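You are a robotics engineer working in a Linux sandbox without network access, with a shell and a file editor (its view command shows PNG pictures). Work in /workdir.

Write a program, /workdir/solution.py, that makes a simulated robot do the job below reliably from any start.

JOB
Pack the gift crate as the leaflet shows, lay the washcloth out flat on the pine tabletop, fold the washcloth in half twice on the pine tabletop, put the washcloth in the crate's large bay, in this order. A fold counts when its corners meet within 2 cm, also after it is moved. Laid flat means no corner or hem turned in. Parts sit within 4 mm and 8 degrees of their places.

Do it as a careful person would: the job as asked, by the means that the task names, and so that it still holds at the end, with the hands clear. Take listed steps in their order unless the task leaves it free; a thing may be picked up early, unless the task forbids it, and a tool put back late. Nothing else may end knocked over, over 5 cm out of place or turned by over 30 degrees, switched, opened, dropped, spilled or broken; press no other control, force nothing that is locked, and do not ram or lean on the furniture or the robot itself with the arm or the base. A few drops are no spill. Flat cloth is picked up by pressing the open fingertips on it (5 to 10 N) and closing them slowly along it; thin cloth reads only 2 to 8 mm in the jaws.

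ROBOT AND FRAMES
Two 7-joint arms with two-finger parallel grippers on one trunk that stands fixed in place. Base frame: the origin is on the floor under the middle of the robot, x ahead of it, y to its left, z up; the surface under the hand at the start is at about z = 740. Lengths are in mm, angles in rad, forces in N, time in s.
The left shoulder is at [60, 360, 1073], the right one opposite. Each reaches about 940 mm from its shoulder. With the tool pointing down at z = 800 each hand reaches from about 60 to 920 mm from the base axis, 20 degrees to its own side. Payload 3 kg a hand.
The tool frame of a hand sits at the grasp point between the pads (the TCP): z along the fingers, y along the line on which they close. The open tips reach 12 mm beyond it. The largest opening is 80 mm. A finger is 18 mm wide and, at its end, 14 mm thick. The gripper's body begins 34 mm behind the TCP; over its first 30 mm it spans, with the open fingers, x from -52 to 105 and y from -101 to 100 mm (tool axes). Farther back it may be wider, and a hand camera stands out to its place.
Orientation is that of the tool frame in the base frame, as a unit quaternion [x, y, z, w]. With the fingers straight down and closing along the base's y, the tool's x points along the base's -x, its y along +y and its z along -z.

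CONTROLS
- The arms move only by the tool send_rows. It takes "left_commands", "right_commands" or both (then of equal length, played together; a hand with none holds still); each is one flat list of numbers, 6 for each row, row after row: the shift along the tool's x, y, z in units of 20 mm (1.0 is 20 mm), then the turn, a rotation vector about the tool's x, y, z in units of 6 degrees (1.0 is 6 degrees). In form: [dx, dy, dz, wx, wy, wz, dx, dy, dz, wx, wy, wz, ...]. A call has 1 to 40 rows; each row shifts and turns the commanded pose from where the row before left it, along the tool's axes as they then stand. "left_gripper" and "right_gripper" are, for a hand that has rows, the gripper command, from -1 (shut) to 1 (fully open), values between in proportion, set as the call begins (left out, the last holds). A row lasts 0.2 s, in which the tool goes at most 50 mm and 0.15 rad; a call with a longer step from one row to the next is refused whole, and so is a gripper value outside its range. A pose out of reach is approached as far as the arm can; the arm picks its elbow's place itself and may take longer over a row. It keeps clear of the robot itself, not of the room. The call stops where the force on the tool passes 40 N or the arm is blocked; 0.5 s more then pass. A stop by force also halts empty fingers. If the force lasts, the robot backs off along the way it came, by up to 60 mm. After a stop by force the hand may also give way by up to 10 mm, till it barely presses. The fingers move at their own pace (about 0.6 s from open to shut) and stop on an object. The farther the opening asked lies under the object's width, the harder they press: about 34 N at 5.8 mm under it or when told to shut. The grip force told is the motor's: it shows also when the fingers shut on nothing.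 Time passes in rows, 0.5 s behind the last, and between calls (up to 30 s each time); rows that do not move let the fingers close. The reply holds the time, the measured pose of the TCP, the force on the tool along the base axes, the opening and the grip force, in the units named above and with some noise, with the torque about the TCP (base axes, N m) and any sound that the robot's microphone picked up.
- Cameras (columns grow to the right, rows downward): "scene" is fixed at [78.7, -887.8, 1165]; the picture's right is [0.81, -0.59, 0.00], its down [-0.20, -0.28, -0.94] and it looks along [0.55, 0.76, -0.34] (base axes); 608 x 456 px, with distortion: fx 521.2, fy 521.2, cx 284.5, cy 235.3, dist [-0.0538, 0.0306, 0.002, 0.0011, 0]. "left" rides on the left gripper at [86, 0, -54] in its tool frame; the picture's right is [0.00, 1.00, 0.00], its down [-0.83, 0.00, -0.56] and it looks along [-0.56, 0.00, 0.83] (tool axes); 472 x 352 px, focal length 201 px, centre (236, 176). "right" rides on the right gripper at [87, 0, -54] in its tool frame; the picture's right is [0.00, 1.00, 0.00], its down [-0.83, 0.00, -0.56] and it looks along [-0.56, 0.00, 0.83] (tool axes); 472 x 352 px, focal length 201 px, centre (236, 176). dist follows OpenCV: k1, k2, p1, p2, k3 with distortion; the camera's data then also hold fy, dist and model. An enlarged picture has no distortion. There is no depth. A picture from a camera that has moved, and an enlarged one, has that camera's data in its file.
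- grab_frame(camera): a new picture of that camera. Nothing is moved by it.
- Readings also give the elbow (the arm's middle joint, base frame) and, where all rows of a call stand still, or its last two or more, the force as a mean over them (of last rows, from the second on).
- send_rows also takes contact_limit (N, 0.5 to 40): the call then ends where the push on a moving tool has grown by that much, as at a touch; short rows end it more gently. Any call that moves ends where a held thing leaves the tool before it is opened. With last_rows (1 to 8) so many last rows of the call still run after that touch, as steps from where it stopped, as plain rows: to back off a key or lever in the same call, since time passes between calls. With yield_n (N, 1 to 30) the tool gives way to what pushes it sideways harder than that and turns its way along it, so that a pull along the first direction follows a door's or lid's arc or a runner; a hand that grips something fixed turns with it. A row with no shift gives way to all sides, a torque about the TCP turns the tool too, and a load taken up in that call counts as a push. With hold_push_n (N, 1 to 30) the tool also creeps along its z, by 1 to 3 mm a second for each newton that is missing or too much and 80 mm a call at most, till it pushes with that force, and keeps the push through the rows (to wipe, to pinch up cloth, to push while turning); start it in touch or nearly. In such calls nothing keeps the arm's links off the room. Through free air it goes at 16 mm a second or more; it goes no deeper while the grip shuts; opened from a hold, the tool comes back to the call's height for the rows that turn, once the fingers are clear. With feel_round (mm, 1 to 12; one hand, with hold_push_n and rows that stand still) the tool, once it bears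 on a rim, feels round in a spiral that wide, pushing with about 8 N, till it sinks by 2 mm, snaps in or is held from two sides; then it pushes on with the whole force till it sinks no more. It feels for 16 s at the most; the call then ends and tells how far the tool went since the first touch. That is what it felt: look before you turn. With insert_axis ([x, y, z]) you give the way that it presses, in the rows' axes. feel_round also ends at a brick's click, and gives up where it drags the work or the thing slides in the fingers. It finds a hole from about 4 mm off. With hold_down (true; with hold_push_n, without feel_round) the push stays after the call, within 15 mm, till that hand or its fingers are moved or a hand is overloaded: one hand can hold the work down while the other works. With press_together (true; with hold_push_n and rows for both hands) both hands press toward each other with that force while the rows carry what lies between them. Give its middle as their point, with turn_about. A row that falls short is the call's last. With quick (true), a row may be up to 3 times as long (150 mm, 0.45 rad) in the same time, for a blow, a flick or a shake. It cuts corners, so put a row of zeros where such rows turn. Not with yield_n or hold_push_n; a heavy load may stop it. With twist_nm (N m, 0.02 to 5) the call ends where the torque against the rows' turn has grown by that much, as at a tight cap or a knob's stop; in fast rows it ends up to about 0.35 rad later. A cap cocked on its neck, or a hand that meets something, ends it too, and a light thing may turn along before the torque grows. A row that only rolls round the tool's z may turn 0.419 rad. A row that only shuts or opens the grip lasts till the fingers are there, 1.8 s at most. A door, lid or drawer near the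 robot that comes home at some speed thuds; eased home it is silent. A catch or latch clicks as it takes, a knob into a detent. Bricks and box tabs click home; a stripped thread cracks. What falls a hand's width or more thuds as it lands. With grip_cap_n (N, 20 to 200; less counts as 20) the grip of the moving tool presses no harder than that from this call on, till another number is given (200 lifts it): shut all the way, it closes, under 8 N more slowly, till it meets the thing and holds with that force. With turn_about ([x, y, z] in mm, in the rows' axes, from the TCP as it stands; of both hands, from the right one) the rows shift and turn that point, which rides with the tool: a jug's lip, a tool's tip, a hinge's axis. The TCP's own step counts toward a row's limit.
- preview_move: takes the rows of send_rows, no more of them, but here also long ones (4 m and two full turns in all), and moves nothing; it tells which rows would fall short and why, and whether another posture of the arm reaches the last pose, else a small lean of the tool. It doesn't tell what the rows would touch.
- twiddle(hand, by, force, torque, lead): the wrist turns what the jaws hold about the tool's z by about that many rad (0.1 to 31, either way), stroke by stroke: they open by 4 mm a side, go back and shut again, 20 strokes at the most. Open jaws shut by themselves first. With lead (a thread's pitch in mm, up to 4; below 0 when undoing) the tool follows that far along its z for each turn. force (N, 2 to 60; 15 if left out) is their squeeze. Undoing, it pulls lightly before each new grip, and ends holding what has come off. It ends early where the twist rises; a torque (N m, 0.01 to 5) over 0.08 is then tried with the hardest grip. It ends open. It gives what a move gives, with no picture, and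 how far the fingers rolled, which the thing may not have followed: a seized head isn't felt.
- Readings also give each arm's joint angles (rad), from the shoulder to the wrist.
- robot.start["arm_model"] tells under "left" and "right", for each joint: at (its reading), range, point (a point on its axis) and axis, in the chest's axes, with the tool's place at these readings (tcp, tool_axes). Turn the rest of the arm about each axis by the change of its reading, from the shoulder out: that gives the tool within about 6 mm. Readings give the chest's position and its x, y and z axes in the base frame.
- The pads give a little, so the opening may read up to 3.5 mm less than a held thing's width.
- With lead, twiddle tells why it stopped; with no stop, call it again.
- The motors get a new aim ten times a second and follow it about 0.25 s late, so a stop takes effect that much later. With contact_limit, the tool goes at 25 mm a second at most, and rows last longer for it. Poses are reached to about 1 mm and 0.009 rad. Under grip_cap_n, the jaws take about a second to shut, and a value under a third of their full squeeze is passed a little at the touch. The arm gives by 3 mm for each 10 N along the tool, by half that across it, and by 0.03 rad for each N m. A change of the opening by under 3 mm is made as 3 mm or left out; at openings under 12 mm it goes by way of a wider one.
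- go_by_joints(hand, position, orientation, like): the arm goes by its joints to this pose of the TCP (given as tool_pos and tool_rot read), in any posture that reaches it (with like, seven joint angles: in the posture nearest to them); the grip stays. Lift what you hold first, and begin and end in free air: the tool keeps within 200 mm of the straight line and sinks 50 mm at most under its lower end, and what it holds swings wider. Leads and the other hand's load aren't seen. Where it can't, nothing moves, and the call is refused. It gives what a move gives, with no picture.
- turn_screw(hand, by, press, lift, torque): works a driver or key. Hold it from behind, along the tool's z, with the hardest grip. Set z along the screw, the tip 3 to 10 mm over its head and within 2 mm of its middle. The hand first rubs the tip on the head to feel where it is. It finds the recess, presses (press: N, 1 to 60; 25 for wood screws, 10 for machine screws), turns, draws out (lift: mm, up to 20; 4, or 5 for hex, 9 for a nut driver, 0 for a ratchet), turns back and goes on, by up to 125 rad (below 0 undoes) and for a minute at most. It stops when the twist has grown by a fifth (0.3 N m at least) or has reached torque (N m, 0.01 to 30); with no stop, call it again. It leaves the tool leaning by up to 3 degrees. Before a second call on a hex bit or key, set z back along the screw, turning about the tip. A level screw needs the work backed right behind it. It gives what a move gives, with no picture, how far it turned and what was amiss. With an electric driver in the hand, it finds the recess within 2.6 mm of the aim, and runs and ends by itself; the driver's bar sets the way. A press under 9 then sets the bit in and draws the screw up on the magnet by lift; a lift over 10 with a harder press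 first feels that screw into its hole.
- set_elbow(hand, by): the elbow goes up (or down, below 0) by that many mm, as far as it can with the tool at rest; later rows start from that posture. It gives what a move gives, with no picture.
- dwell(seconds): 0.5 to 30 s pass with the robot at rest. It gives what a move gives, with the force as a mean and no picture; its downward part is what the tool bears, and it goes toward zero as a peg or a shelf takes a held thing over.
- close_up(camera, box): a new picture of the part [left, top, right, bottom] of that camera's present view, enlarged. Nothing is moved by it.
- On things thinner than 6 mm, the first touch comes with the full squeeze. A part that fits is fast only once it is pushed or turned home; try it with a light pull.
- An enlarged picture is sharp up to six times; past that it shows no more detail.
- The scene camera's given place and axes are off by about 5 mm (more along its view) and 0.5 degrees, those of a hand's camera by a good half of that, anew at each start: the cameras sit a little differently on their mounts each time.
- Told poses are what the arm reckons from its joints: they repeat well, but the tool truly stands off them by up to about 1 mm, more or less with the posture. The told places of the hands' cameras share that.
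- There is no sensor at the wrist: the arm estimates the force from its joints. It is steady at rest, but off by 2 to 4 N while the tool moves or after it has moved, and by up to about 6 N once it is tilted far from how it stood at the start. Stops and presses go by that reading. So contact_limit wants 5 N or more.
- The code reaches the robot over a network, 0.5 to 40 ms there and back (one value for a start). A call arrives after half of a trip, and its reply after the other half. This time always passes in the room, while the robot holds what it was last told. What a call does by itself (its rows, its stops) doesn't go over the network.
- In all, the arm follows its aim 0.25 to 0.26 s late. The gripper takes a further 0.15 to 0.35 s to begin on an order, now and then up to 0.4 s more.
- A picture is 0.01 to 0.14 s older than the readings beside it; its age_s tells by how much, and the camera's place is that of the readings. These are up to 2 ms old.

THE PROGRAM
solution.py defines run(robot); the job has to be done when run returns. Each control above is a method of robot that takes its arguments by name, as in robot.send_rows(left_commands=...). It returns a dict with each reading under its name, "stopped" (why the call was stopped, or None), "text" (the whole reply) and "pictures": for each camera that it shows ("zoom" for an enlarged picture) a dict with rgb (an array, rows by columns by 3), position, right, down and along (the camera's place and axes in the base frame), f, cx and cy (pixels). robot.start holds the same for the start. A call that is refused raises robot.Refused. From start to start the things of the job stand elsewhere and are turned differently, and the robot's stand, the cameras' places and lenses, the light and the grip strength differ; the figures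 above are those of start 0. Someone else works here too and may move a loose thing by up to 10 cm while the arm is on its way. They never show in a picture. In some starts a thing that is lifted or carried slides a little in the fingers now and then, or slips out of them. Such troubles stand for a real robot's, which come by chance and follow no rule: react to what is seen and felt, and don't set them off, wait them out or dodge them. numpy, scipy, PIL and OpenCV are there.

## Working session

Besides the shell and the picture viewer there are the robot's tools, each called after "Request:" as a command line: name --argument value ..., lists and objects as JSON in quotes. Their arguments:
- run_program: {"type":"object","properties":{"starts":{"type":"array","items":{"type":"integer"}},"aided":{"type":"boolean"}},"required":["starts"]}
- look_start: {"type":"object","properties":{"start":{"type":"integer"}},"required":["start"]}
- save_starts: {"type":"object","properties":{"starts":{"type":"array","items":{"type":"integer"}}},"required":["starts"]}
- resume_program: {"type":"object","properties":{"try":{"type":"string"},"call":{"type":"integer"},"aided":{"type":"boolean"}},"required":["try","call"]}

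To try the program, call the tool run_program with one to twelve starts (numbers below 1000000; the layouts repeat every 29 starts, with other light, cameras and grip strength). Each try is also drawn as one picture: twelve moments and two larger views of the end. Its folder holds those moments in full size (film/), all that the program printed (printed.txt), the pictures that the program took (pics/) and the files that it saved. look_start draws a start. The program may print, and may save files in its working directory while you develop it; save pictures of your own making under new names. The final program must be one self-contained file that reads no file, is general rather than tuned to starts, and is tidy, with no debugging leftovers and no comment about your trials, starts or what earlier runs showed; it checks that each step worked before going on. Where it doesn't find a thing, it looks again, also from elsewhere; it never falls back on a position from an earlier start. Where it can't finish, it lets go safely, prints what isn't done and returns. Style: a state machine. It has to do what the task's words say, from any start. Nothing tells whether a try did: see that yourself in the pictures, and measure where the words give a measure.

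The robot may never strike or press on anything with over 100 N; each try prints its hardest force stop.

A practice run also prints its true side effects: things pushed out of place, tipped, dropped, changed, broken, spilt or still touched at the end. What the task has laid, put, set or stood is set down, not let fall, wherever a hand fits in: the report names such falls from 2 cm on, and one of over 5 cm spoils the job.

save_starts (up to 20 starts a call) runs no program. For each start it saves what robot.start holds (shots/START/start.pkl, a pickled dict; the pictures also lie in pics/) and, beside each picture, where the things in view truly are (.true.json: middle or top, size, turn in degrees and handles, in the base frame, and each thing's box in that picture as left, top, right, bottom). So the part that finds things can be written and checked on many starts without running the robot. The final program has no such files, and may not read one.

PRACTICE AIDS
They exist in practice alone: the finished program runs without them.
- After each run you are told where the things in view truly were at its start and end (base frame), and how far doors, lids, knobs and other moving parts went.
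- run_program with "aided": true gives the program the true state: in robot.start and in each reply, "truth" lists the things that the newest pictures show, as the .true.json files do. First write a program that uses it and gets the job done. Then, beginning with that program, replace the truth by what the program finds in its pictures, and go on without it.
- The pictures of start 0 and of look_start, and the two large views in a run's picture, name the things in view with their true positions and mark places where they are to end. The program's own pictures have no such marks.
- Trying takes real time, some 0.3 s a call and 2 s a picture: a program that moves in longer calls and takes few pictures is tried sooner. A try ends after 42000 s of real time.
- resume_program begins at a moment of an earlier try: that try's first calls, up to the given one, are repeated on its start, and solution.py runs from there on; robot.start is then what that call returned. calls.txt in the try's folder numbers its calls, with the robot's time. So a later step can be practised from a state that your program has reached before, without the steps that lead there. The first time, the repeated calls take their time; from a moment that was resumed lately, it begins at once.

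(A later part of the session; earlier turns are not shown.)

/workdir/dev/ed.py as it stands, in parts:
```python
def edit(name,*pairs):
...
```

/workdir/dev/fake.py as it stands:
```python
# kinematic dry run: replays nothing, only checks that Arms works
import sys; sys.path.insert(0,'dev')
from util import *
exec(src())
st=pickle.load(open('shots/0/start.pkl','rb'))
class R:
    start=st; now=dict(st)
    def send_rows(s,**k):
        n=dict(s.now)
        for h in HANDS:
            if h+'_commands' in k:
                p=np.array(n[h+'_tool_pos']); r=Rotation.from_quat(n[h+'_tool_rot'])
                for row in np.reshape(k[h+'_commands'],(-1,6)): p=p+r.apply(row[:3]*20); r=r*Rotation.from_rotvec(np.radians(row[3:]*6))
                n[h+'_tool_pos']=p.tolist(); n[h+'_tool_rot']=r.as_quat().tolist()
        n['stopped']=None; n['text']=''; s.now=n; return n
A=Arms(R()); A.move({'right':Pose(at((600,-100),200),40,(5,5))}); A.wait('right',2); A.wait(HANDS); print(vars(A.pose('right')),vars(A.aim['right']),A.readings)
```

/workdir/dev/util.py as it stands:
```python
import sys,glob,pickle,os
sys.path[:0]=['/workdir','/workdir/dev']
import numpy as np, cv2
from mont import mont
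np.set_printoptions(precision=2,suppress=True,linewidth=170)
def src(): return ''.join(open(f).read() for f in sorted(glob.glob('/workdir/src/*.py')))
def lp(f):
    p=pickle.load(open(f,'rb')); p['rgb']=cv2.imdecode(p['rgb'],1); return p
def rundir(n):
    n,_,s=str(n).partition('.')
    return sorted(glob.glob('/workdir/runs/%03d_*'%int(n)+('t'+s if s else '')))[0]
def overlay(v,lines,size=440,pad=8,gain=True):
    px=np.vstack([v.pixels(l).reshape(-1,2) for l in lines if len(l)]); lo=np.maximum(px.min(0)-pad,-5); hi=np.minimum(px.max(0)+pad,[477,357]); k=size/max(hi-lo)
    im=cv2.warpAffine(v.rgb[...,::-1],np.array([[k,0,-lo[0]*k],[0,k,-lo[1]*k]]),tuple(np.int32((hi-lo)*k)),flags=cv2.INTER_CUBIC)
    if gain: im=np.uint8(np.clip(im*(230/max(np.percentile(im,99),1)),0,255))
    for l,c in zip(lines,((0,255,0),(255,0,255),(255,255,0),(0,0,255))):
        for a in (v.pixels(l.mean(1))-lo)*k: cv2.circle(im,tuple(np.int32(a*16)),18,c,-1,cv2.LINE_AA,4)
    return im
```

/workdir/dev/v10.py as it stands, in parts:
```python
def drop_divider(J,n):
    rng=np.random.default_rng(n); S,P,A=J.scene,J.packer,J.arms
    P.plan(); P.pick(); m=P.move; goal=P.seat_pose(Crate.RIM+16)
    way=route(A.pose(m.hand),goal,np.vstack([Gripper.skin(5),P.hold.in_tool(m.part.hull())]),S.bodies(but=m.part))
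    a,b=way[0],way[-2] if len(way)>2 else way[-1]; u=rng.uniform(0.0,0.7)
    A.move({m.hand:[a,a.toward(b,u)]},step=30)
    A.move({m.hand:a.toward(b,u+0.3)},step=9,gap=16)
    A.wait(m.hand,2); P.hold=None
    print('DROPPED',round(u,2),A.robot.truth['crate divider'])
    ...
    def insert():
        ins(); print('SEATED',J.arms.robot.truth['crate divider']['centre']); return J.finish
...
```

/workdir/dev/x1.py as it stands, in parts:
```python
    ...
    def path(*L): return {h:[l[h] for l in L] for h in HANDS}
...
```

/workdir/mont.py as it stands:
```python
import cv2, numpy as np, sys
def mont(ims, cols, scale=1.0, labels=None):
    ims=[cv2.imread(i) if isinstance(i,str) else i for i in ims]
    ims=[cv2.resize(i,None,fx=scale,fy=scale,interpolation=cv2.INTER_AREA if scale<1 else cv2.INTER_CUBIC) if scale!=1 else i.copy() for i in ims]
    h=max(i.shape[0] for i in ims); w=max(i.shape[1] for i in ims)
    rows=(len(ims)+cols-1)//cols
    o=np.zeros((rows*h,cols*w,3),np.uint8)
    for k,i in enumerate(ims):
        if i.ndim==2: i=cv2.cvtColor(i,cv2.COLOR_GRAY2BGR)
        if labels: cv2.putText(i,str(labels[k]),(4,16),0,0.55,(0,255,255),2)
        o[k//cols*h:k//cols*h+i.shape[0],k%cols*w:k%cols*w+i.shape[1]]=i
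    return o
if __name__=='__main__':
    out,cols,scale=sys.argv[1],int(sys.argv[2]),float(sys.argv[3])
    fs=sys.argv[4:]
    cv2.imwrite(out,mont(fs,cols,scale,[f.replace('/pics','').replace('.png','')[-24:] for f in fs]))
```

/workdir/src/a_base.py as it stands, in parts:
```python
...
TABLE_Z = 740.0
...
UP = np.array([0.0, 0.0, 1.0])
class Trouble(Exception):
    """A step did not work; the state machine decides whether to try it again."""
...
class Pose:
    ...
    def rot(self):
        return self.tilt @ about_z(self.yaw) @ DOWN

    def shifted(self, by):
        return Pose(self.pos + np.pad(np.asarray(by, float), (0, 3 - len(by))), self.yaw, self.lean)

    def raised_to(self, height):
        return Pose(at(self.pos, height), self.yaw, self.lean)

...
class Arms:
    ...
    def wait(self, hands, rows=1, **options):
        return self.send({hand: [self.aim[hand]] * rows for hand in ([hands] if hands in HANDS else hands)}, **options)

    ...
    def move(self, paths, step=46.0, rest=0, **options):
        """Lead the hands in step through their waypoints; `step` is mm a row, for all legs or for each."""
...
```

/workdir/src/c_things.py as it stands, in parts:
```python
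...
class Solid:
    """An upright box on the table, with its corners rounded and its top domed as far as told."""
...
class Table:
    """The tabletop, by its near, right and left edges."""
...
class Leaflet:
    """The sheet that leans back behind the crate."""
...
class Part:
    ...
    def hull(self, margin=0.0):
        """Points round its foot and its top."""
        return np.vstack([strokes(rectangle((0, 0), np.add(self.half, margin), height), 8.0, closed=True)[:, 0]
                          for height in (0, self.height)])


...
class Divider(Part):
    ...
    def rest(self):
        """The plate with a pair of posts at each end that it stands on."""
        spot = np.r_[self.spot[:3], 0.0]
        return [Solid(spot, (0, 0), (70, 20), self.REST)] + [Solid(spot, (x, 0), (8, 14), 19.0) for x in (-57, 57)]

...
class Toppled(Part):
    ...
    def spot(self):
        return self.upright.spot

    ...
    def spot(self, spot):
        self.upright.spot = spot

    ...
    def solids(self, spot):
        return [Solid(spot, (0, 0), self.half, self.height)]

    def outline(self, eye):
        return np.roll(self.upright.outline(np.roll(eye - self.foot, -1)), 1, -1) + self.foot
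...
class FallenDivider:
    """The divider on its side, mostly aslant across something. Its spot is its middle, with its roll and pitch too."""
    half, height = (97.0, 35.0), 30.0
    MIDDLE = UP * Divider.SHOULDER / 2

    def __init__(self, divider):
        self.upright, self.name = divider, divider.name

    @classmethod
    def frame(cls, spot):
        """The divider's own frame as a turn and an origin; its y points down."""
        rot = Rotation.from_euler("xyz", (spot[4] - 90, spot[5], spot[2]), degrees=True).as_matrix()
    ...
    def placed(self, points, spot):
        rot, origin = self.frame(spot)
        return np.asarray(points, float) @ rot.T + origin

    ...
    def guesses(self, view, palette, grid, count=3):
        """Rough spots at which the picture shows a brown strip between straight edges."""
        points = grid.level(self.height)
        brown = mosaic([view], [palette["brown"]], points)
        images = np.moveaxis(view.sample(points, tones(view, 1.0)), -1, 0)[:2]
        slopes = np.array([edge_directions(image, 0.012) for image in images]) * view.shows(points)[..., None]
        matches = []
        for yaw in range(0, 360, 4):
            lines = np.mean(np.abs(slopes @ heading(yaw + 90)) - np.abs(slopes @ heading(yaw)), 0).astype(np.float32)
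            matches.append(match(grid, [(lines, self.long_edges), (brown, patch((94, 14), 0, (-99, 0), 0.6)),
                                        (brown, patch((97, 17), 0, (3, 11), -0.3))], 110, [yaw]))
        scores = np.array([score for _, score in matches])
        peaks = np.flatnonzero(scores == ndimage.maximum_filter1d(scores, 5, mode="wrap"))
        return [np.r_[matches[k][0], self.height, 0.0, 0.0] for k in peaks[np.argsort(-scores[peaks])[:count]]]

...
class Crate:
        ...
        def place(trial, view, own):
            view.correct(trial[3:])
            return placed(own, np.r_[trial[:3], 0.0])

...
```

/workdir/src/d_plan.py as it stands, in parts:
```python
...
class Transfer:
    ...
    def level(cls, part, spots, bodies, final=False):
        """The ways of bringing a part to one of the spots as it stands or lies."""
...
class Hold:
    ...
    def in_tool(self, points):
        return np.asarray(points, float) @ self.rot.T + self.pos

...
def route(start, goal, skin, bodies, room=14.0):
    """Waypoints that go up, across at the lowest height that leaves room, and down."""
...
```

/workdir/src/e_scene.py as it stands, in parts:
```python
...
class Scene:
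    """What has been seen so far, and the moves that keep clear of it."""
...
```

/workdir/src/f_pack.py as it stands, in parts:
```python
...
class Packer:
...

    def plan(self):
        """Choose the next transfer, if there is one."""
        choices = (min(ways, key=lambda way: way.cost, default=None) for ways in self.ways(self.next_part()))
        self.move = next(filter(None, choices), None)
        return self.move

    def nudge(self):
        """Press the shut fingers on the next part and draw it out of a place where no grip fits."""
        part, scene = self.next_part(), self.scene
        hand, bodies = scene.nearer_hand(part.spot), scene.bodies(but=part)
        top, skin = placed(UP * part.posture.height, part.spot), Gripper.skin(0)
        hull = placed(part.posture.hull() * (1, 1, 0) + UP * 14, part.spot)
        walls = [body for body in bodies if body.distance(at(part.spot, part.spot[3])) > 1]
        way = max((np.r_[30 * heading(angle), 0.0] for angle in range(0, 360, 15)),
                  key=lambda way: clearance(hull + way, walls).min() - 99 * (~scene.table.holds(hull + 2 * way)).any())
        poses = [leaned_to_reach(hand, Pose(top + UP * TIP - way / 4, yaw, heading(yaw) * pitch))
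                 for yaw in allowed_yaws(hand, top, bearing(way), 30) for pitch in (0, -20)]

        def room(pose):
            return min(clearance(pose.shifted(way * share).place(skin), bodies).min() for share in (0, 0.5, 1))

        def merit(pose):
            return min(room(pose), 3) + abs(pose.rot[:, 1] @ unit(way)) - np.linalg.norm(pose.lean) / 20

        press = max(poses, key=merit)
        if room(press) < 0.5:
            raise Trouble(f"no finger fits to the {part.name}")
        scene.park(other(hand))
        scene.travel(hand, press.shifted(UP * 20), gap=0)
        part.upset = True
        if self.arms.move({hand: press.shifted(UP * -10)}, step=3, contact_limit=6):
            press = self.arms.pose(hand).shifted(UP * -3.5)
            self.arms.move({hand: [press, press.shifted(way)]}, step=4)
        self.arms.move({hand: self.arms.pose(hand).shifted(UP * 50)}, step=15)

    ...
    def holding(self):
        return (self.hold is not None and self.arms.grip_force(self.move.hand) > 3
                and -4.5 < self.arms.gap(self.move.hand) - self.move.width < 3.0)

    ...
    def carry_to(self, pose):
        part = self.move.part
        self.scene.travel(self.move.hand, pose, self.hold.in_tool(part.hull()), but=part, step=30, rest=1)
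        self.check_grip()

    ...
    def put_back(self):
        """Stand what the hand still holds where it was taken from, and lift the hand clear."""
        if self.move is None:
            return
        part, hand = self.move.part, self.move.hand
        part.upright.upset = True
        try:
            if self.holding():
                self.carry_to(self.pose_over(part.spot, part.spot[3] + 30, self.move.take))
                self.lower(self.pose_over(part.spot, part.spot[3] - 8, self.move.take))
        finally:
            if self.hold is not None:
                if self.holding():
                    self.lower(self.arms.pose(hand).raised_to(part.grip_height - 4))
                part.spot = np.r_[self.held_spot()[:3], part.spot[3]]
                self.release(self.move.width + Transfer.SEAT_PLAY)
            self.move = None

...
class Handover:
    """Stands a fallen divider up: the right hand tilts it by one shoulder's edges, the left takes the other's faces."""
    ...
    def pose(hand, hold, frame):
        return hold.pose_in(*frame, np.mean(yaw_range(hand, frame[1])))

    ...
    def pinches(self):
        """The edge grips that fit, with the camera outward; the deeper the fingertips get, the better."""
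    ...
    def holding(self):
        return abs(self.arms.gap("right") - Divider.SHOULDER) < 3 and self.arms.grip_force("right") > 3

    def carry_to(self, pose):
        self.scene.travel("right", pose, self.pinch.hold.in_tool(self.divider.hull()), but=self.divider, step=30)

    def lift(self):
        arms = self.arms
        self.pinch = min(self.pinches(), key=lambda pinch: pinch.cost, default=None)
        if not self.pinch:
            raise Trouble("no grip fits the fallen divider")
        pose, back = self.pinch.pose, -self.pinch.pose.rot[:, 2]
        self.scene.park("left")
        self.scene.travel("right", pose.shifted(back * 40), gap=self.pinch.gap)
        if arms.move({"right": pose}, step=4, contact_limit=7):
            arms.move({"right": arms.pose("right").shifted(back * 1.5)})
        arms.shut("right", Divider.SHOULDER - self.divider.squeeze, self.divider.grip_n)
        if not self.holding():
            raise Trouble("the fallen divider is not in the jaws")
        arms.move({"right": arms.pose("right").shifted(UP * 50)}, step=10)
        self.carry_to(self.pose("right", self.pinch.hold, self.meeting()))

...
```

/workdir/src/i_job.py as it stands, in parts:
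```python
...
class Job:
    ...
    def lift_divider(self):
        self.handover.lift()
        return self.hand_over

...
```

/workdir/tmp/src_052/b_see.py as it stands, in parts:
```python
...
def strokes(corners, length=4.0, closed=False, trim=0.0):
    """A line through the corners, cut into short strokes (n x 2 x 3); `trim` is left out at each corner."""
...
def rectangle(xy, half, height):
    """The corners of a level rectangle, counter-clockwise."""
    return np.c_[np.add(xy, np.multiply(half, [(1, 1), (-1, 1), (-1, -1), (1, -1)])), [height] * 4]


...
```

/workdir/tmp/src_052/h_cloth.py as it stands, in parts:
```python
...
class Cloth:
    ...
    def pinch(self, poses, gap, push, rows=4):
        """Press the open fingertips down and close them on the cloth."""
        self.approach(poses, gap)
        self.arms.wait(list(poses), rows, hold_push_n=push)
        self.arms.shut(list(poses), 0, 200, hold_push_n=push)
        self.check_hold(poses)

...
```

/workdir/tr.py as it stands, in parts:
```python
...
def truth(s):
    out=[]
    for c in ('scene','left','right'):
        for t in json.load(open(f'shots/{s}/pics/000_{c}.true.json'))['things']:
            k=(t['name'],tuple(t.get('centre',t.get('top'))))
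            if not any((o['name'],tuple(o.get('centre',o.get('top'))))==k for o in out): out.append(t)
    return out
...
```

View /workdir/tmp/a.png

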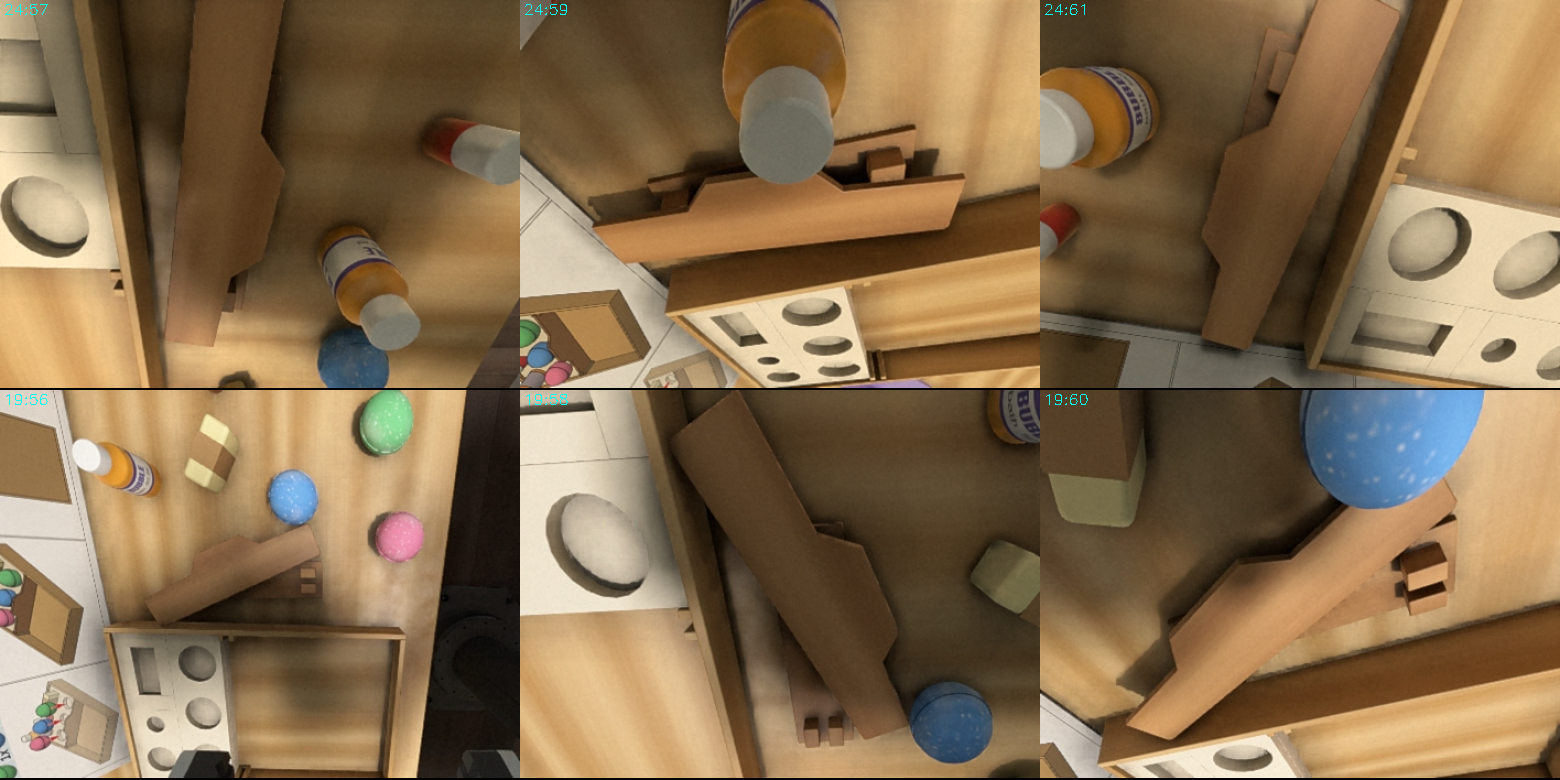

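```bash
cd /workdir; grep -vE '^\s+#|^\s+cloth' runs/056_start24/printed.txt | head -40; echo; grep -vE '^\s+#|^\s+cloth' runs/056_start19/printed.txt | head -30; grep -n 'class Gripper' -A60 src/*.py | cut -d- -f3- | head -90; grep -n 'def yaw_range' -A25 src/a_base.py
```

```text
CAL [656.4 -74.8  -0.    0. ] [ 1.4  0.1 -1.1] [ 0.   0.2 -0.1] 0.99
CAL [655.8 -75.8   0.    0. ] [1.7 0.  2.7] [-0.   0.2  0.1] 0.98
  meas divider [ 720.3 -228.6   -4.8    5. ] [ 720.  -228.7   -5.3    5. ] 0.77
  meas soap [ 545.8 -246.8   30.     0. ] [ 545.3 -244.2   22.6    0. ] 0.69
  meas lip balm [ 759.8 -342.8    0.     0. ] [ 761.6 -343.9    0.     0. ] 0.6
  meas bottle [ 693.8 -306.8    0.     0. ] [ 695.5 -305.5    0.     0. ] 0.46
  meas blue ball [ 615.8 -320.8    0.     0. ] [ 617.  -321.5   -0.     0. ] 0.54
  meas green ball [ 533.8 -316.8    0.     0. ] [ 532.9 -318.3   -0.     0. ] 0.74
  meas pink ball [ 507.8 -400.8    0.     0. ] [ 509.8 -400.5    0.     0. ] 0.83
PLAN divider Divider right 10.0 5.0 175 -> 90 10 True [687.8 -75.8  90.    5.5]
  meas divider [ 720.  -228.7   -5.3    5. ] [ 720.1 -228.    -5.5    5. ] 0.94
  shows divider 1.0
        ~ leaflet [922, -10, 531] y-90 t0
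        ~ crate divider [720, -228, 771] y-6 t0
        ~ crate divider [719, -229, 793] y-5 t0
        ~ crate divider [713, -194, 833] y-25 t2
        ~ crate divider [727, -229, 761] y-9 t90
DROPPED 0.23 {'name': 'crate divider', 'centre': [727.0, -229.0, 761.0], 'size': [194.0, 5.0, 52.0], 'yaw': -9.0, 'tilt': 90, 'foot_top_z': [759.0, 764.0]}
  crate [656.6 -74.7  -0.1   0. ] 1.0
  fmeas [ 727.5 -221.4  170.8   19.8    0.9    0.6] 0.75
  fmeas [ 728.6 -221.   171.1   21.4   -0.9   -0.2] 0.81
FALLEN FallenDivider [ 728.6 -221.   171.1   21.4   -0.9   -0.2]
  meas soap [ 546.6 -247.7   30.     0. ] [ 545.1 -244.3   22.3    0. ] 0.67
  meas soap [ 544.6 -245.7  300.     0. ] [ 546.3 -244.6  293.1    0. ] 0.26
  meas lip balm [ 758.6 -343.7    0.     0. ] [ 761.6 -343.9    0.     0. ] 0.58
  meas lip balm [ 760.6 -343.7  350.     0. ] [ 758.2 -341.5  350.4    0. ] 0.14
  meas bottle [ 694.6 -305.7    0.     0. ] [ 695.4 -305.7    0.     0. ] 0.47
  meas blue ball [ 616.6 -321.7    0.     0. ] [ 617.  -321.5    0.     0. ] 0.61
  meas green ball [ 532.6 -317.7    0.     0. ] [ 532.9 -318.4   -0.     0. ] 0.71
  meas pink ball [ 506.6 -401.7    0.     0. ] [ 509.8 -400.6    0.     0. ] 0.79
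lift_divider: no grip fits the fallen divider
  crate [656.3 -75.   -0.1   0. ] 1.0
  fmeas [ 727.8 -221.3  171.    20.1   -0.7    0.2] 0.8
  fmeas [ 728.2 -221.2  171.    21.3    0.3    0.1] 0.81
FALLEN FallenDivider [ 728.2 -221.2  171.    21.3    0.3    0.1]
  meas soap [ 546.3 -246.    30.     0. ] [ 545.2 -244.5   22.3    0. ] 0.65
  meas soap [ 546.3 -246.   300.     0. ] [ 546.5 -244.4  293.9    0. ] 0.26
  meas lip balm [ 758.3 -344.     0.     0. ] [ 761.4 -344.     0.     0. ] 0.62
  meas lip balm [ 760.3 -344.   350.     0. ] [ 756.6 -342.7  353.2    0. ] 0.16
  meas bottle [ 694.3 -306.     0.     0. ] [ 695.3 -305.8    0.     0. ] 0.46

CAL [ 555.9 -124.7    0.1    0. ] [-4.   1.3 -6.5] [ 0.4 -0.4  0. ] 1.0
CAL [ 555.3 -126.7    0.     0. ] [-0.9  0.   1.9] [ 0.   0.1 -0.2] 0.97
  meas divider [ 554.1 -278.9    1.8    5. ] [ 554.7 -279.1    1.8    5. ] 0.78
  meas soap [ 589.3 -393.7   60.     0. ] [ 590.8 -394.1   61.9    0. ] 0.79
  meas lip balm [ 587.3 -459.7    0.     0. ] [ 589.3 -461.2    0.     0. ] 0.65
  meas bottle [ 667.3 -377.7    0.     0. ] [ 671.  -377.3    0.     0. ] 0.37
  meas blue ball [ 513.3 -359.7    0.     0. ] [ 513.1 -359.6    0.     0. ] 0.69
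  meas green ball [ 427.3 -423.7    0.     0. ] [ 426.4 -422.6    0.     0. ] 0.65
  meas pink ball [ 403.3 -323.7    0.     0. ] [ 405.3 -326.    -0.     0. ] 0.6
PLAN divider Divider right 0.0 5.0 2 -> 90 0 True [ 587.3 -126.7   90.     5.5]
  meas divider [ 554.7 -279.1    1.8    5. ] [ 554.7 -278.8    2.     5. ] 0.94
  shows divider 1.0
        ~ crate divider [554, -279, 793] y2 t0
        ~ crate divider [564, -234, 834] y28 t0
        ~ crate divider [584, -292, 759] y25 t87
DROPPED 0.29 {'name': 'crate divider', 'centre': [584.0, -292.0, 759.0], 'size': [194.0, 5.0, 52.0], 'yaw': 25.0, 'tilt': 87, 'foot_top_z': [742.0, 776.0]}
  crate [ 555.9 -124.4    0.1    0. ] 1.0
  fmeas [ 580.7 -284.3  204.9   18.2    7.4    7.1] 0.78
  fmeas [ 580.9 -284.1  204.8   18.1    0.5    7.6] 0.77
FALLEN FallenDivider [ 580.9 -284.1  204.8   18.1    0.5    7.6]
  meas soap [ 589.9 -393.4   60.     0. ] [ 590.8 -394.2   61.9    0. ] 0.73
  meas soap [ 589.9 -393.4  160.     0. ] [ 586.3 -391.5  158.7    0. ] 0.2
  meas lip balm [ 587.9 -459.4    0.     0. ] [ 589.4 -461.3    0.     0. ] 0.61
  meas bottle [ 667.9 -377.4    0.     0. ] [ 671.1 -377.6    0.     0. ] 0.39
  meas bottle [ 701.9 -365.4   30.     0. ] [ 702.4 -366.3   32.2    0. ] 0.11
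  meas blue ball [ 513.9 -359.4    0.     0. ] [ 513.1 -359.7   -0.     0. ] 0.68
  meas green ball [ 425.9 -423.4    0.     0. ] [ 426.6 -422.8    0.     0. ] 0.67
  meas pink ball [ 403.9 -323.4    0.     0. ] [ 405.8 -326.4    0.     0. ] 0.68
lift_divider: no grip fits the fallen divider
  crate [ 555.8 -124.6    0.1    0. ] 1.0
src/c_things.py:45:class Gripper:
    """A hand as boxes in its tool frame: three for each finger, then body, camera, camera arm and wrist."""

    def __init__(self, pose, gap):
        finger = np.array([[(-9, 0, -7), (9, 14.5, TIP)], [(-10, 4, -20), (10, 21, -7)],
                           [(-11, 4, -34), (11, 27, -20)]])
        finger += [0, gap / 2, 0]
        rest = [[(-45, -102, -126), (36, 102, -34)], [(67, -17, -73), (105, 17, -35)],
                [(30, -8, -100), (70, 8, -55)], [(-60, -60, -260), (60, 60, -126)]]
        self.pose, self.boxes = pose, np.sort(np.vstack([finger, finger * [1, -1, 1], rest]), 1)

    def distance(self, points):
        own = (points - self.pose.pos) @ self.pose.rot
        return np.min([box_distance(own - box.mean(0), (box[1] - box[0]) / 2) for box in self.boxes], 0)

    @classmethod
    @functools.cache
    def skin(cls, gap, stroke=0.0):
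        """Points all over the hand, and on the way of its tips as they close by `stroke`, in the tool frame."""
        points = [rectangle((0, 0), (x, (gap - closed) / 2), TIP) for x in (0, 9)
                  for closed in np.arange(stroke, 0, -4.0)]
        for low, high in cls(None, gap).boxes:
            spacing = min(high - low) / 3.5
            inside = np.array(list(itertools.product(*(np.linspace(a, b, int((b - a) / spacing) + 2)
                                                       for a, b in zip(low, high)))))
            points.append(inside[np.any((inside == low)[:, :2], 1) | np.any(inside == high, 1)])
            if 8 < spacing < 30:    # a leading edge must not straddle a thin wall
                points.append(strokes(rectangle((low + high)[:2] / 2, (high - low)[:2] / 2, high[2]), 7.0, True)[:, 0])
        return np.vstack(points)


def clearance(points, bodies):
    return np.min([body.distance(points) for body in bodies], 0)


def in_sight(view, outline, spot, bodies):
    """The strokes of an outline that none of the bodies hides."""
    if not bodies:
        return outline
    points = placed(outline.mean(1), spot)
    back = view.pos - points
    far = np.linalg.norm(back, axis=1, keepdims=True)
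    shares = (4.0 + np.linspace(0, 1, 40) * np.minimum(far - 44.0, 160.0)) / far
    return outline[clearance(points[:, None] + back[:, None] * shares[..., None], bodies).min(1) > 1.0]


# ---------------------------------------------------------------- the parts

class Part:
    """A thing to be packed. Its own frame stands in the middle of its foot."""
    grips = ()          # (yaw of the hand from the part's, width in the jaws, cost)
    yaws = (0.0,)       # the turns to try when looking for it
    swatches = ()       # (colour, point at which it shows from any side)
    pitches = 0.0, -10.0, 10.0, -20.0, 20.0, -30.0, -40.0      # of the hand that grips it
    sure_score = 0.72   # of its pattern
    sure_share = 0.3    # of its outline
    reversible = False  # whether its top is just like its foot
    grip_along = 0.0    # how far along its x it is gripped
    grip_n = 20
    squeeze = 3.0       # how far under its width the jaws are sent; much more would shoot it off if it slips
    steady = 6.0        # the tilt from which it still settles on its foot
98:def yaw_range(hand, pos, margin=14.0):
99-    """The yaws that the wrist allows at a place."""
100-    out = bearing(np.asarray(pos)[:2] - SHOULDER[hand][:2])
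101-    low, high = np.degrees(WRIST_ROLL) if hand == "left" else -np.degrees(WRIST_ROLL[::-1])
102-    return out + low + margin, out + high - margin
103-
104-
105-def allowed_yaws(hand, pos, yaw, period=360.0, margin=14.0):
106-    low, high = yaw_range(hand, pos, margin)
107-    return list(np.arange(low + (yaw - low) % period, high, period))
108-
109-
110-def wrist_bend(wrist, along):
111-    """How far (degrees) the tool is bent down or aside from the forearm, with the elbow up."""
112-    far, out = np.linalg.norm(wrist), unit(wrist[:2])
113-    elbow = np.arccos(np.clip((FOREARM ** 2 + far ** 2 - UPPER_ARM ** 2) / (2 * FOREARM * far), -1, 1))
114-    forearm = np.arccos(-wrist[2] / far) - elbow - FOREARM_CRANK
115-    aside = np.arcsin(abs(along[1] * out[0] - along[0] * out[1]))
116-    return np.degrees(forearm - np.arctan2(along[:2] @ out, -along[2]) + 0.6 * aside)
117-
118-
119-def reach_left(hand, pose):
120-    """How much farther the arm could stretch, draw in or straighten its wrist; below zero the pose is out of reach."""
121-    along = pose.rot[:, 2]
122-    flange = pose.pos - 207.0 * along - SHOULDER[hand]
123-    wrist = flange - 88.0 * unit(flange - along * (flange @ along))
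```

```bash
cd /workdir; cat > dev/r6.py <<'EOF'
import sys; sys.path.insert(0,'dev')
from util import *
exec(src())
C={24:dict(crate=[656.6,-74.7,-0.1,0],rest=[720.1,-228,-5.5,5],f=[728.6,-221.,171.1,21.4,-0.9,-0.2],
   p={'soap':[545.3,-244.2,22.6,0],'lip balm':[761.6,-343.9,0,0],'bottle':[695.5,-305.5,0,0],'blue ball':[617,-321.5,0,0],'green ball':[532.9,-318.3,0,0],'pink ball':[509.8,-400.5,0,0]}),
   19:dict(crate=[555.9,-124.4,0.1,0],rest=[554.7,-278.8,2,5],f=[580.9,-284.1,204.8,18.1,0.5,7.6],
   p={'soap':[590.8,-394.1,61.9,0],'lip balm':[589.3,-461.2,0,0],'bottle':[671,-377.3,0,0],'blue ball':[513.1,-359.6,0,0],'green ball':[426.4,-422.6,0,0],'pink ball':[405.3,-326,0,0]})}
def scene(c):
    S=Scene(None); S.crate.spot=np.array(c['crate'],float); x,y=c['crate'][:2]
    S.table=Table(x-208,y-360,y+495); S.leaflet=Leaflet(x+92+88,y+65+20)
    S.divider.spot=np.array(c['rest'],float); S.rest=S.divider.rest()
    for p in S.parts[1:]: p.spot=np.array(c['p'][p.name],float)
    S.divider.spot=np.array(c['f'],float); S.divider.posture=FallenDivider(S.divider); return S
def show(S,tag):
    P=list(Handover(S).pinches()); b=min(P,key=lambda p:p.cost,default=None)
    print('  ',tag,len(P),b and (round(b.cost),b.end,(-b.hold.rot.T@b.hold.pos).round()[:2],round(b.pose.yaw),b.pose.lean.round(),b.gap))
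if __name__=='__main__':
  for n,c in C.items():
    print(n); S=scene(c); show(S,'all')
    for p in S.parts[1:]:
        q=p.spot; p.spot=None; show(S,'no '+p.name); p.spot=q
    for p in S.parts[1:]: p.spot=None
    show(S,'no parts'); S.rest=[]; show(S,'no parts, no rest')
    S=scene(c); S.rest=[]; show(S,'no rest')
EOF
python3 dev/r6.py
```

```text
24
   all 0 None
   no soap 0 None
   no lip balm 0 None
   no bottle 0 None
   no blue ball 0 None
   no green ball 0 None
   no pink ball 0 None
   no parts 0 None
   no parts, no rest 0 None
   no rest 0 None
19
   all 0 None
   no soap 0 None
   no lip balm 0 None
   no bottle 0 None
   no blue ball 0 None
   no green ball 0 None
   no pink ball 0 None
   no parts 0 None
   no parts, no rest 4 (1, 1, array([ 80., -10.]), 25, array([-7., -4.]), 49.0)
   no rest 0 None
```

```bash
cd /workdir; cp -r src tmp/src_056; grep -n 'def placed' -A6 src/a_base.py; grep -n 'def hull' -A6 src/c_things.py; grep -n 'class Solid' -A16 src/c_things.py; grep -n 'def rectangle' -A6 src/*.py; grep -n 'FALLEN' runs/055_start26/printed.txt | head; cat dev/ed.py
```

```text
141:    def hull(self, margin=0.0):
142-        """Points round its foot and its top."""
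143-        return np.vstack([strokes(rectangle((0, 0), np.add(self.half, margin), height), 8.0, closed=True)[:, 0]
144-                          for height in (0, self.height)])
145-
146-
147-class RoundPart(Part):
5:class Solid:
6-    """An upright box on the table, with its corners rounded and its top domed as far as told."""
7-
8-    def __init__(self, spot, middle, half, top, rounding=0.0, dome=0.0):
9-        self.spot, self.middle, self.half, self.top, self.rounding, self.dome = spot, middle, half, top, rounding, dome
10-
11-    def distance(self, points):
12-        own = own_frame(points, self.spot)
13-        aside = box_distance(own[..., :2] - self.middle, self.half, self.rounding) + self.dome
14-        above = own[..., 2] - self.top + self.dome
15-        inside = np.minimum(np.maximum(aside, above), 0)
16-        return np.hypot(np.maximum(aside, 0), np.maximum(above, 0)) + inside - self.dome
17-
18-
19-class Table:
20-    """The tabletop, by its near, right and left edges."""
21-
src/b_see.py:22:def rectangle(xy, half, height):
src/b_see.py-23-    """The corners of a level rectangle, counter-clockwise."""
src/b_see.py-24-    return np.c_[np.add(xy, np.multiply(half, [(1, 1), (-1, 1), (-1, -1), (1, -1)])), [height] * 4]
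src/b_see.py-25-
src/b_see.py-26-
src/b_see.py-27-def axes_round(direction):
src/b_see.py-28-    """Three axes, as rows, of which the last has this direction."""
def edit(name,*pairs):
    import glob
    f=glob.glob(f'/workdir/src/{name}_*.py')[0] if len(name)==1 else name; s=open(f).read()
    for p in pairs:
        if len(p)==2:
            assert s.count(p[0])==1,(name,s.count(p[0]),p[0][:70]); s=s.replace(*p)
        else:
            assert s.count(p[0])==1,(name,s.count(p[0]),p[0][:70]); a=s.index(p[0]); b=s.index(p[1],a+1) if p[1] else len(s); s=s[:a]+p[2]+s[b:]
    open(f,'w').write(s)
```

```bash
cd /workdir; grep -n 'placed' src/b_see.py | head -3; grep -n -A8 'def placed' src/b_see.py;  grep -n -A6 'def own_frame' src/*.py; sed -n 125,146p src/c_things.py; grep -vE '^\s+#|^\s+cloth|meas ' runs/055_start26/printed.txt | head -50
```

```text
33:def placed(points, spot):
108:    found, share = fit_outline(sights, lambda trial, view, own: placed(own, np.r_[trial, spot[3]]),
33:def placed(points, spot):
34-    """Points of a thing's own frame, with the thing at the spot (x, y, yaw, height of its foot)."""
35-    return np.asarray(points, float) @ about_z(spot[2]).T + at(spot, spot[3])
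36-
37-
38-def own_frame(points, spot):
39-    return (np.asarray(points, float) - at(spot, spot[3])) @ about_z(spot[2])
40-
41-
src/b_see.py:38:def own_frame(points, spot):
src/b_see.py-39-    return (np.asarray(points, float) - at(spot, spot[3])) @ about_z(spot[2])
src/b_see.py-40-
src/b_see.py-41-
src/b_see.py-42-class Edges:
src/b_see.py-43-    """Where a picture shows an edge near each stroke of an outline.
src/b_see.py-44-
                  for height, colour, weights in self.pattern()]
        found, score = match(grid, layers, self.radius + 14, self.yaws, likelihood)
        return score / self.sure_score, np.r_[found, floor]

    def shows_at(self, view, palette, spot):
        """How well the part's colours show at the spot, from 0 to 1."""
        return np.mean([view.sample(placed(ring(point[:2], 3.0, point[2], 6), spot), palette[colour])
                        for colour, point in self.swatches] or 1.0)

    def sight(self, view, spot, bodies=()):
        return view, tones(view), in_sight(view, self.outline(own_frame(view.pos, spot)), spot, bodies)

    def measure(self, views, spot, bodies=(), reaches=(5.0, 2.5, 1.2)):
        leeway = (8.0, 8.0, 10.0 if len(self.yaws) > 1 else 1e-3)
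        return fit_spot([self.sight(view, spot, bodies) for view in views], spot, reaches, leeway)

    def hull(self, margin=0.0):
        """Points round its foot and its top."""
        return np.vstack([strokes(rectangle((0, 0), np.add(self.half, margin), height), 8.0, closed=True)[:, 0]
                          for height in (0, self.height)])


CAL [705.4 -75.3   0.1   0. ] [-0.1  3.6 -2.6] [ 0.1  0.1 -0.2] 0.99
CAL [705.4 -75.1   0.1   0. ] [ 0.3 -1.  -0.2] [-0.1  0.3 -0.2] 0.98
PLAN divider Divider right 0.0 5.0 168 -> 90 0 True [737.4 -75.   90.1   5.5]
  shows divider 1.0
        ~ crate divider [693, -230, 771] y-13 t1
        ~ crate divider [694, -230, 771] y-12 t0
pick: the divider is not firmly in the jaws
  crate [706.1 -75.1   0.    0. ] 1.0
PLAN divider Divider right 0.0 5.0 168 -> 90 0 True [738.1 -75.1  90.    5.5]
  shows divider 1.0
        ~ crate divider [693, -230, 793] y-12 t0
        ~ crate divider [738, -74, 822] y-90 t0
        ~ leaflet [972, -10, 531] y-90 t0
  crate [705.4 -75.4   0.2   0. ] 0.93
        ~ crate divider [737, -73, 823] y-90 t5
        ~ crate divider [739, -80, 804] y-89 t5
        ~ pine gift crate [707, -78, 760] y-89 t0
        ~ crate divider [739, -80, 796] y-91 t1
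        ~ pine gift crate [707, -79, 760] y-90 t0
        ~ crate divider [738, -79, 792] y-90 t0
        ~ pine gift crate [706, -79, 760] y-90 t0
        ~ crate divider [738, -79, 772] y-90 t0
DEPTH divider 5.9
PLAN soap Soap right -10.0 56.0 60 -> 180 -10 True [ 833.6 -131.4   90.2   24. ]
  shows soap 1.0
        ~ guest soap [742, -394, 760] y-30 t0
        ~ guest soap [741, -394, 782] y-30 t0
        ~ guest soap [835, -132, 814] y90 t0
  crate [704.8 -78.6  -0.    0. ] 0.92
        ~ guest soap [834, -131, 806] y90 t0
        ~ guest soap [834, -131, 784] y90 t0
DEPTH soap 23.9
PLAN lip balm Balm right -20.0 19.4 105 -> 180 -20 True [832.9 -62.7  -0.   24. ]
  shows lip balm 0.67
        ~ lip balm [653, -311, 791] y-19 t0
        ~ lip balm [831, -62, 825] y56 t0
  crate [704.9 -78.7  -0.    0. ] 0.92
        ~ lip balm [831, -63, 816] y56 t0
        ~ crate divider [737, -79, 772] y-90 t0
        ~ lip balm [832, -62, 793] y56 t0
        ~ guest soap [833, -130, 784] y90 t0
        ~ pine gift crate [705, -79, 760] y-90 t0
DEPTH lip balm 23.9
        ~ lip balm [832, -63, 793] y56 t0
PLAN bottle Bottle right 20.0 34.0 60 -> 45 20 True [832.9 -12.7  -0.   24. ]
  shows bottle 0.52
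        ~ bubble bath bottle [626, -370, 804] y-130 t0
        ~ bubble bath bottle [832, -12, 838] y-145 t0
  crate [704.5 -78.9   0.    0. ] 0.79
        ~ bubble bath bottle [831, -13, 829] y-145 t0
```

```bash
cd /workdir; grep -n -B14 -A30 'not firmly' runs/055_start26/printed.txt | grep -v 'cloth \[' | cut -c1-200; grep -n 'def shut' -A16 src/a_base.py
```

```text
44-  meas bottle [ 625.4 -370.1    0.     0. ] [ 624.8 -371.    -0.     0. ] 0.52
45-  meas blue ball [ 831.4 -374.1    0.     0. ] [ 830.9 -373.9   -0.     0. ] 0.9
46-  meas green ball [ 729.4 -314.1    0.     0. ] [ 729.3 -314.5   -0.     0. ] 0.62
47-  meas pink ball [ 531.4 -234.1    0.     0. ] [ 534.6 -236.4   -0.     0. ] 0.4
48-PLAN divider Divider right 0.0 5.0 168 -> 90 0 True [737.4 -75.   90.1   5.5]
49-  #38 t64.8 R[13] [693.9,-231.5,829.8] y167.5 l[0.1,-0.1] F[-0.3,-0.2,-0.3] g20.7 n0 
50-  #39 close_up {'camera': 'right', 'box': [172, 0, 299, 302]}
51-  meas divider [ 693.3 -231.1  -12.5    5. ] [ 693.6 -229.8  -12.6    5. ] 0.96
52-  shows divider 1.0
53-  #40 t67.2 R[9] [693.7,-229.9,791.4] y167.5 l[0.1,-0.1] F[-0.2,-0.5,0.0] g20.7 n0 contact_limit=9
54-  #41 t68.3 R[1] [693.8,-229.9,791.7] y167.5 l[0.1,-0.1] F[-0.4,-0.5,0.4] g4.8 n26 grip_cap_n=30
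55-        ~ crate divider [693, -230, 771] y-13 t1
56-  #42 t69.7 R[3] [694.4,-230.0,814.5] y167.5 l[0.1,-0.1] F[-0.2,0.6,-1.2] g0.0 n21  STOP stopped in row 3 (right hand): the held thing left the tool; the commanded pose is now the measured one TXT 
57-        ~ crate divider [694, -230, 771] y-12 t0
58:pick: the divider is not firmly in the jaws
59-  #43 t70.8 R[1] [694.5,-230.1,814.5] y167.5 l[0.1,-0.1] F[-0.2,0.5,-1.3] g12.9 n0 
60-  #44 t72.1 R[3] [694.0,-230.0,852.1] y167.5 l[0.1,-0.1] F[0.8,-0.6,-0.4] g12.9 n0 
61-  #45 t76.8 R[20] [621.1,-120.3,1080.0] y-0.2 l[0.0,0.1] F[1.2,-0.6,-1.9] g80.1 n0 
62-  #46 grab_frame {'camera': 'right'}
63-  #47 grab_frame {'camera': 'left'}
64-  #48 t80.7 R[7] [794.8,-74.4,933.4] y21.5 l[5.5,2.2] F[-0.7,-0.8,0.3] g80.1 n0 
65-  #49 close_up {'camera': 'right', 'box': [119, 0, 372, 199]}
66-  #50 close_up {'camera': 'right', 'box': [119, 0, 372, 199]}
67-  crate [706.1 -75.1   0.    0. ] 1.0
68-  #51 t83.6 R[11] [751.5,-275.8,1030.2] y83.5 l[-1.7,-14.8] F[-1.6,-0.1,-1.4] g80.1 n0 
69-  #52 close_up {'camera': 'right', 'box': [103, 0, 445, 214]}
70-  #53 t85.1 R[4] [620.9,-275.6,1029.8] y83.9 l[-1.7,-15.0] F[-0.3,-0.8,-0.3] g80.1 n0 
71-  #54 close_up {'camera': 'right', 'box': [11, 0, 342, 221]}
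72-  meas divider [ 692.8 -230.4  -12.6    5. ] [ 694.4 -231.4  -12.3    5. ] 0.68
73-  meas soap [ 742.1 -394.1  150.     0. ] [ 741.8 -394.8  149.6    0. ] 0.64
74-  meas soap [ 744.1 -398.1   60.     0. ] [ 739.8 -400.8   60.4    0. ] 0.23
75-  meas lip balm [ 654.1 -312.1    0.     0. ] [ 652.9 -311.1    0.     0. ] 0.35
76-  meas bottle [ 626.1 -370.1    0.     0. ] [ 625.2 -370.7   -0.     0. ] 0.47
77-  meas blue ball [ 832.1 -372.1    0.     0. ] [ 831.  -373.6    0.     0. ] 0.78
78-  meas green ball [ 728.1 -314.1    0.     0. ] [ 729.5 -314.3    0.     0. ] 0.71
79-  meas pink ball [ 532.1 -234.1    0.     0. ] [ 534.3 -236.1   -0.     0. ] 0.42
80-PLAN divider Divider right 0.0 5.0 168 -> 90 0 True [738.1 -75.1  90.    5.5]
81-  #55 t97.3 R[13] [694.6,-231.0,828.6] y167.8 l[0.1,-0.5] F[-1.0,-0.3,-0.6] g21.3 n0 
82-  #56 close_up {'camera': 'right', 'box': [174, 0, 302, 303]}
83-  meas divider [ 694.4 -231.4  -12.3    5. ] [ 694.7 -230.1  -12.5    5. ] 0.94
84-  shows divider 1.0
85-  #57 t99.8 R[9] [694.8,-229.7,791.4] y167.7 l[-0.1,0.2] F[-1.2,0.2,1.6] g21.3 n0 contact_limit=9
86-  #58 t100.9 R[1] [694.5,-229.9,791.3] y167.7 l[-0.1,0.2] F[-0.9,0.0,2.0] g4.8 n25 grip_cap_n=30
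87-  #59 t102.1 R[3] [694.4,-230.3,813.3] y167.7 l[-0.1,0.2] F[-0.9,-0.7,-0.2] g5.1 n26 
88-        ~ crate divider [693, -230, 793] y-12 t0
254:    def shut(self, hands, gap, force, **options):
255-        """Close the jaws; a stop by force halts the fingers halfway, so they are then told again."""
256-        if self.wait(hands, gap=gap, grip_cap_n=force, **options):
257-            self.wait(hands, gap=gap)
258-
259-    def move(self, paths, step=46.0, rest=0, **options):
260-        """Lead the hands in step through their waypoints; `step` is mm a row, for all legs or for each."""
261-        paths = {hand: [path] if isinstance(path, Pose) else list(path) for hand, path in paths.items()}
262-        legs = max(map(len, paths.values()))
263-        paths = {hand: [self.aim[hand]] + path + path[-1:] * (legs - len(path)) for hand, path in paths.items()}
264-        poses = {hand: [] for hand in paths}
265-        for leg, length in enumerate(np.broadcast_to(step, legs)):
266-            ends = [path[leg:leg + 2] for path in paths.values()]
267-            count = int(np.ceil(max(max(np.linalg.norm(b.pos - a.pos) / length, 0.1,
268-                                        (abs(b.yaw - a.yaw) + np.linalg.norm(b.lean - a.lean)) / 8.4)
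269-                                    for a, b in ends)))
270-            for hand, (a, b) in zip(paths, ends):
```

```bash
cd /workdir; python3 - <<'EOF'
import sys; sys.path.insert(0,'dev')
from ed import edit
edit('c',
('''    half, height = (97.0, 35.0), 30.0
''','''    half, height = (97.0, 35.0), 2.5
    ROUGH_HEIGHT = 30.0
'''),
('''        return [Solid(spot, (0, 0), self.half, self.height)]

    def long_edges''','''        return [Solid(spot, (0, 0), self.half, self.ROUGH_HEIGHT)]

    def long_edges'''),
('points = grid.level(self.height)\n        brown','points = grid.level(self.ROUGH_HEIGHT)\n        brown'),
('''        return [np.r_[matches[k][0], self.height, 0.0, 0.0] for k in peaks[np.argsort(-scores[peaks])[:count]]]''',
 '''        return [np.r_[matches[k][0], self.ROUGH_HEIGHT, 0.0, 0.0] for k in peaks[np.argsort(-scores[peaks])[:count]]]'''))
edit('f',
('''        hull = placed(part.posture.hull() * (1, 1, 0) + UP * 14, part.spot)
''','''        hull = placed(strokes(rectangle((0, 0), part.posture.half, 14.0), 8.0, closed=True)[:, 0], part.spot)
'''),
('''    def lift(self):
        arms = self.arms
        self.pinch = min(self.pinches(), key=lambda pinch: pinch.cost, default=None)
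        if not self.pinch:
            raise Trouble("no grip fits the fallen divider")
        pose, back = self.pinch.pose, -self.pinch.pose.rot[:, 2]
''','''    def plan(self):
        self.pinch = min(self.pinches(), key=lambda pinch: pinch.cost, default=None)
        return self.pinch

    def lift(self):
        arms, pose, back = self.arms, self.pinch.pose, -self.pinch.pose.rot[:, 2]
'''),
('''        if self.holding():
            self.carry_to(pinch.pose.shifted(UP * 25))
            arms.move({"right": pinch.pose}, step=3, contact_limit=8)
        self.divider.spot[:2] = arms.pose("right").place(pinch.hold.in_tool(FallenDivider.MIDDLE))[:2]
        arms.wait("right", gap=pinch.gap)
''','''        if self.holding():
            with contextlib.suppress(Trouble):
                self.carry_to(pinch.pose.shifted(UP * 25))
            arms.move({"right": arms.pose("right").raised_to(pinch.pose.pos[2] - TABLE_Z)}, step=3, contact_limit=8)
        self.divider.spot[:2] = arms.pose("right").place(pinch.hold.in_tool(FallenDivider.MIDDLE))[:2]
        self.pinch = None
        arms.wait("right", gap=pinch.gap)
'''))
edit('i',('''        self.handover.lift()
''','''        if not self.handover.plan():
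            return self.nudge
        self.handover.lift()
'''))
edit('dev/v10.py',('''    way=route(''','''    if n>=100:
        A.move({m.hand:A.pose(m.hand).shifted(UP*-16)},step=8); A.wait(m.hand,2,gap=16); P.hold=None; print('DROPPED',A.robot.truth['crate divider']); return
    way=route('''))
EOF
./build.sh dev/v10.py || ./build.sh v10; cat build.sh; python3 dev/dry.py 0 15 2>&1 | tail -8
```

```text
2686 solution.py
#!/bin/bash
# dev build: build.sh [variant file]; final: build.sh final
cd /workdir
if [ "$1" = final ]; then cat src/*.py > solution.py; else cat src/*.py dev/trace.py dev/hook.py $1 > solution.py; fi
python3 -c "import solution" && wc -l solution.py
pick: the divider is not firmly in the jaws
pick: the divider is not firmly in the jaws
pick: the divider is not firmly in the jaws
pick: the divider is not firmly in the jaws
pick: the divider is not firmly in the jaws
pick: the divider is not firmly in the jaws
Not done: pack the crate, lay the washcloth flat, fold it once, fold it twice, put it in the bay
   t424 cpu85 
```

```bash
cd /workdir; grep -n -i 'finger_' dev/dry.py dev/fake.py
```

```text
dev/dry.py:21:                if g is not None: n[h+'_finger_gap']=(g+1)*40 if 'grip_cap_n' not in k else (J.packer.move.width if J.packer.next_part() else 10)
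```

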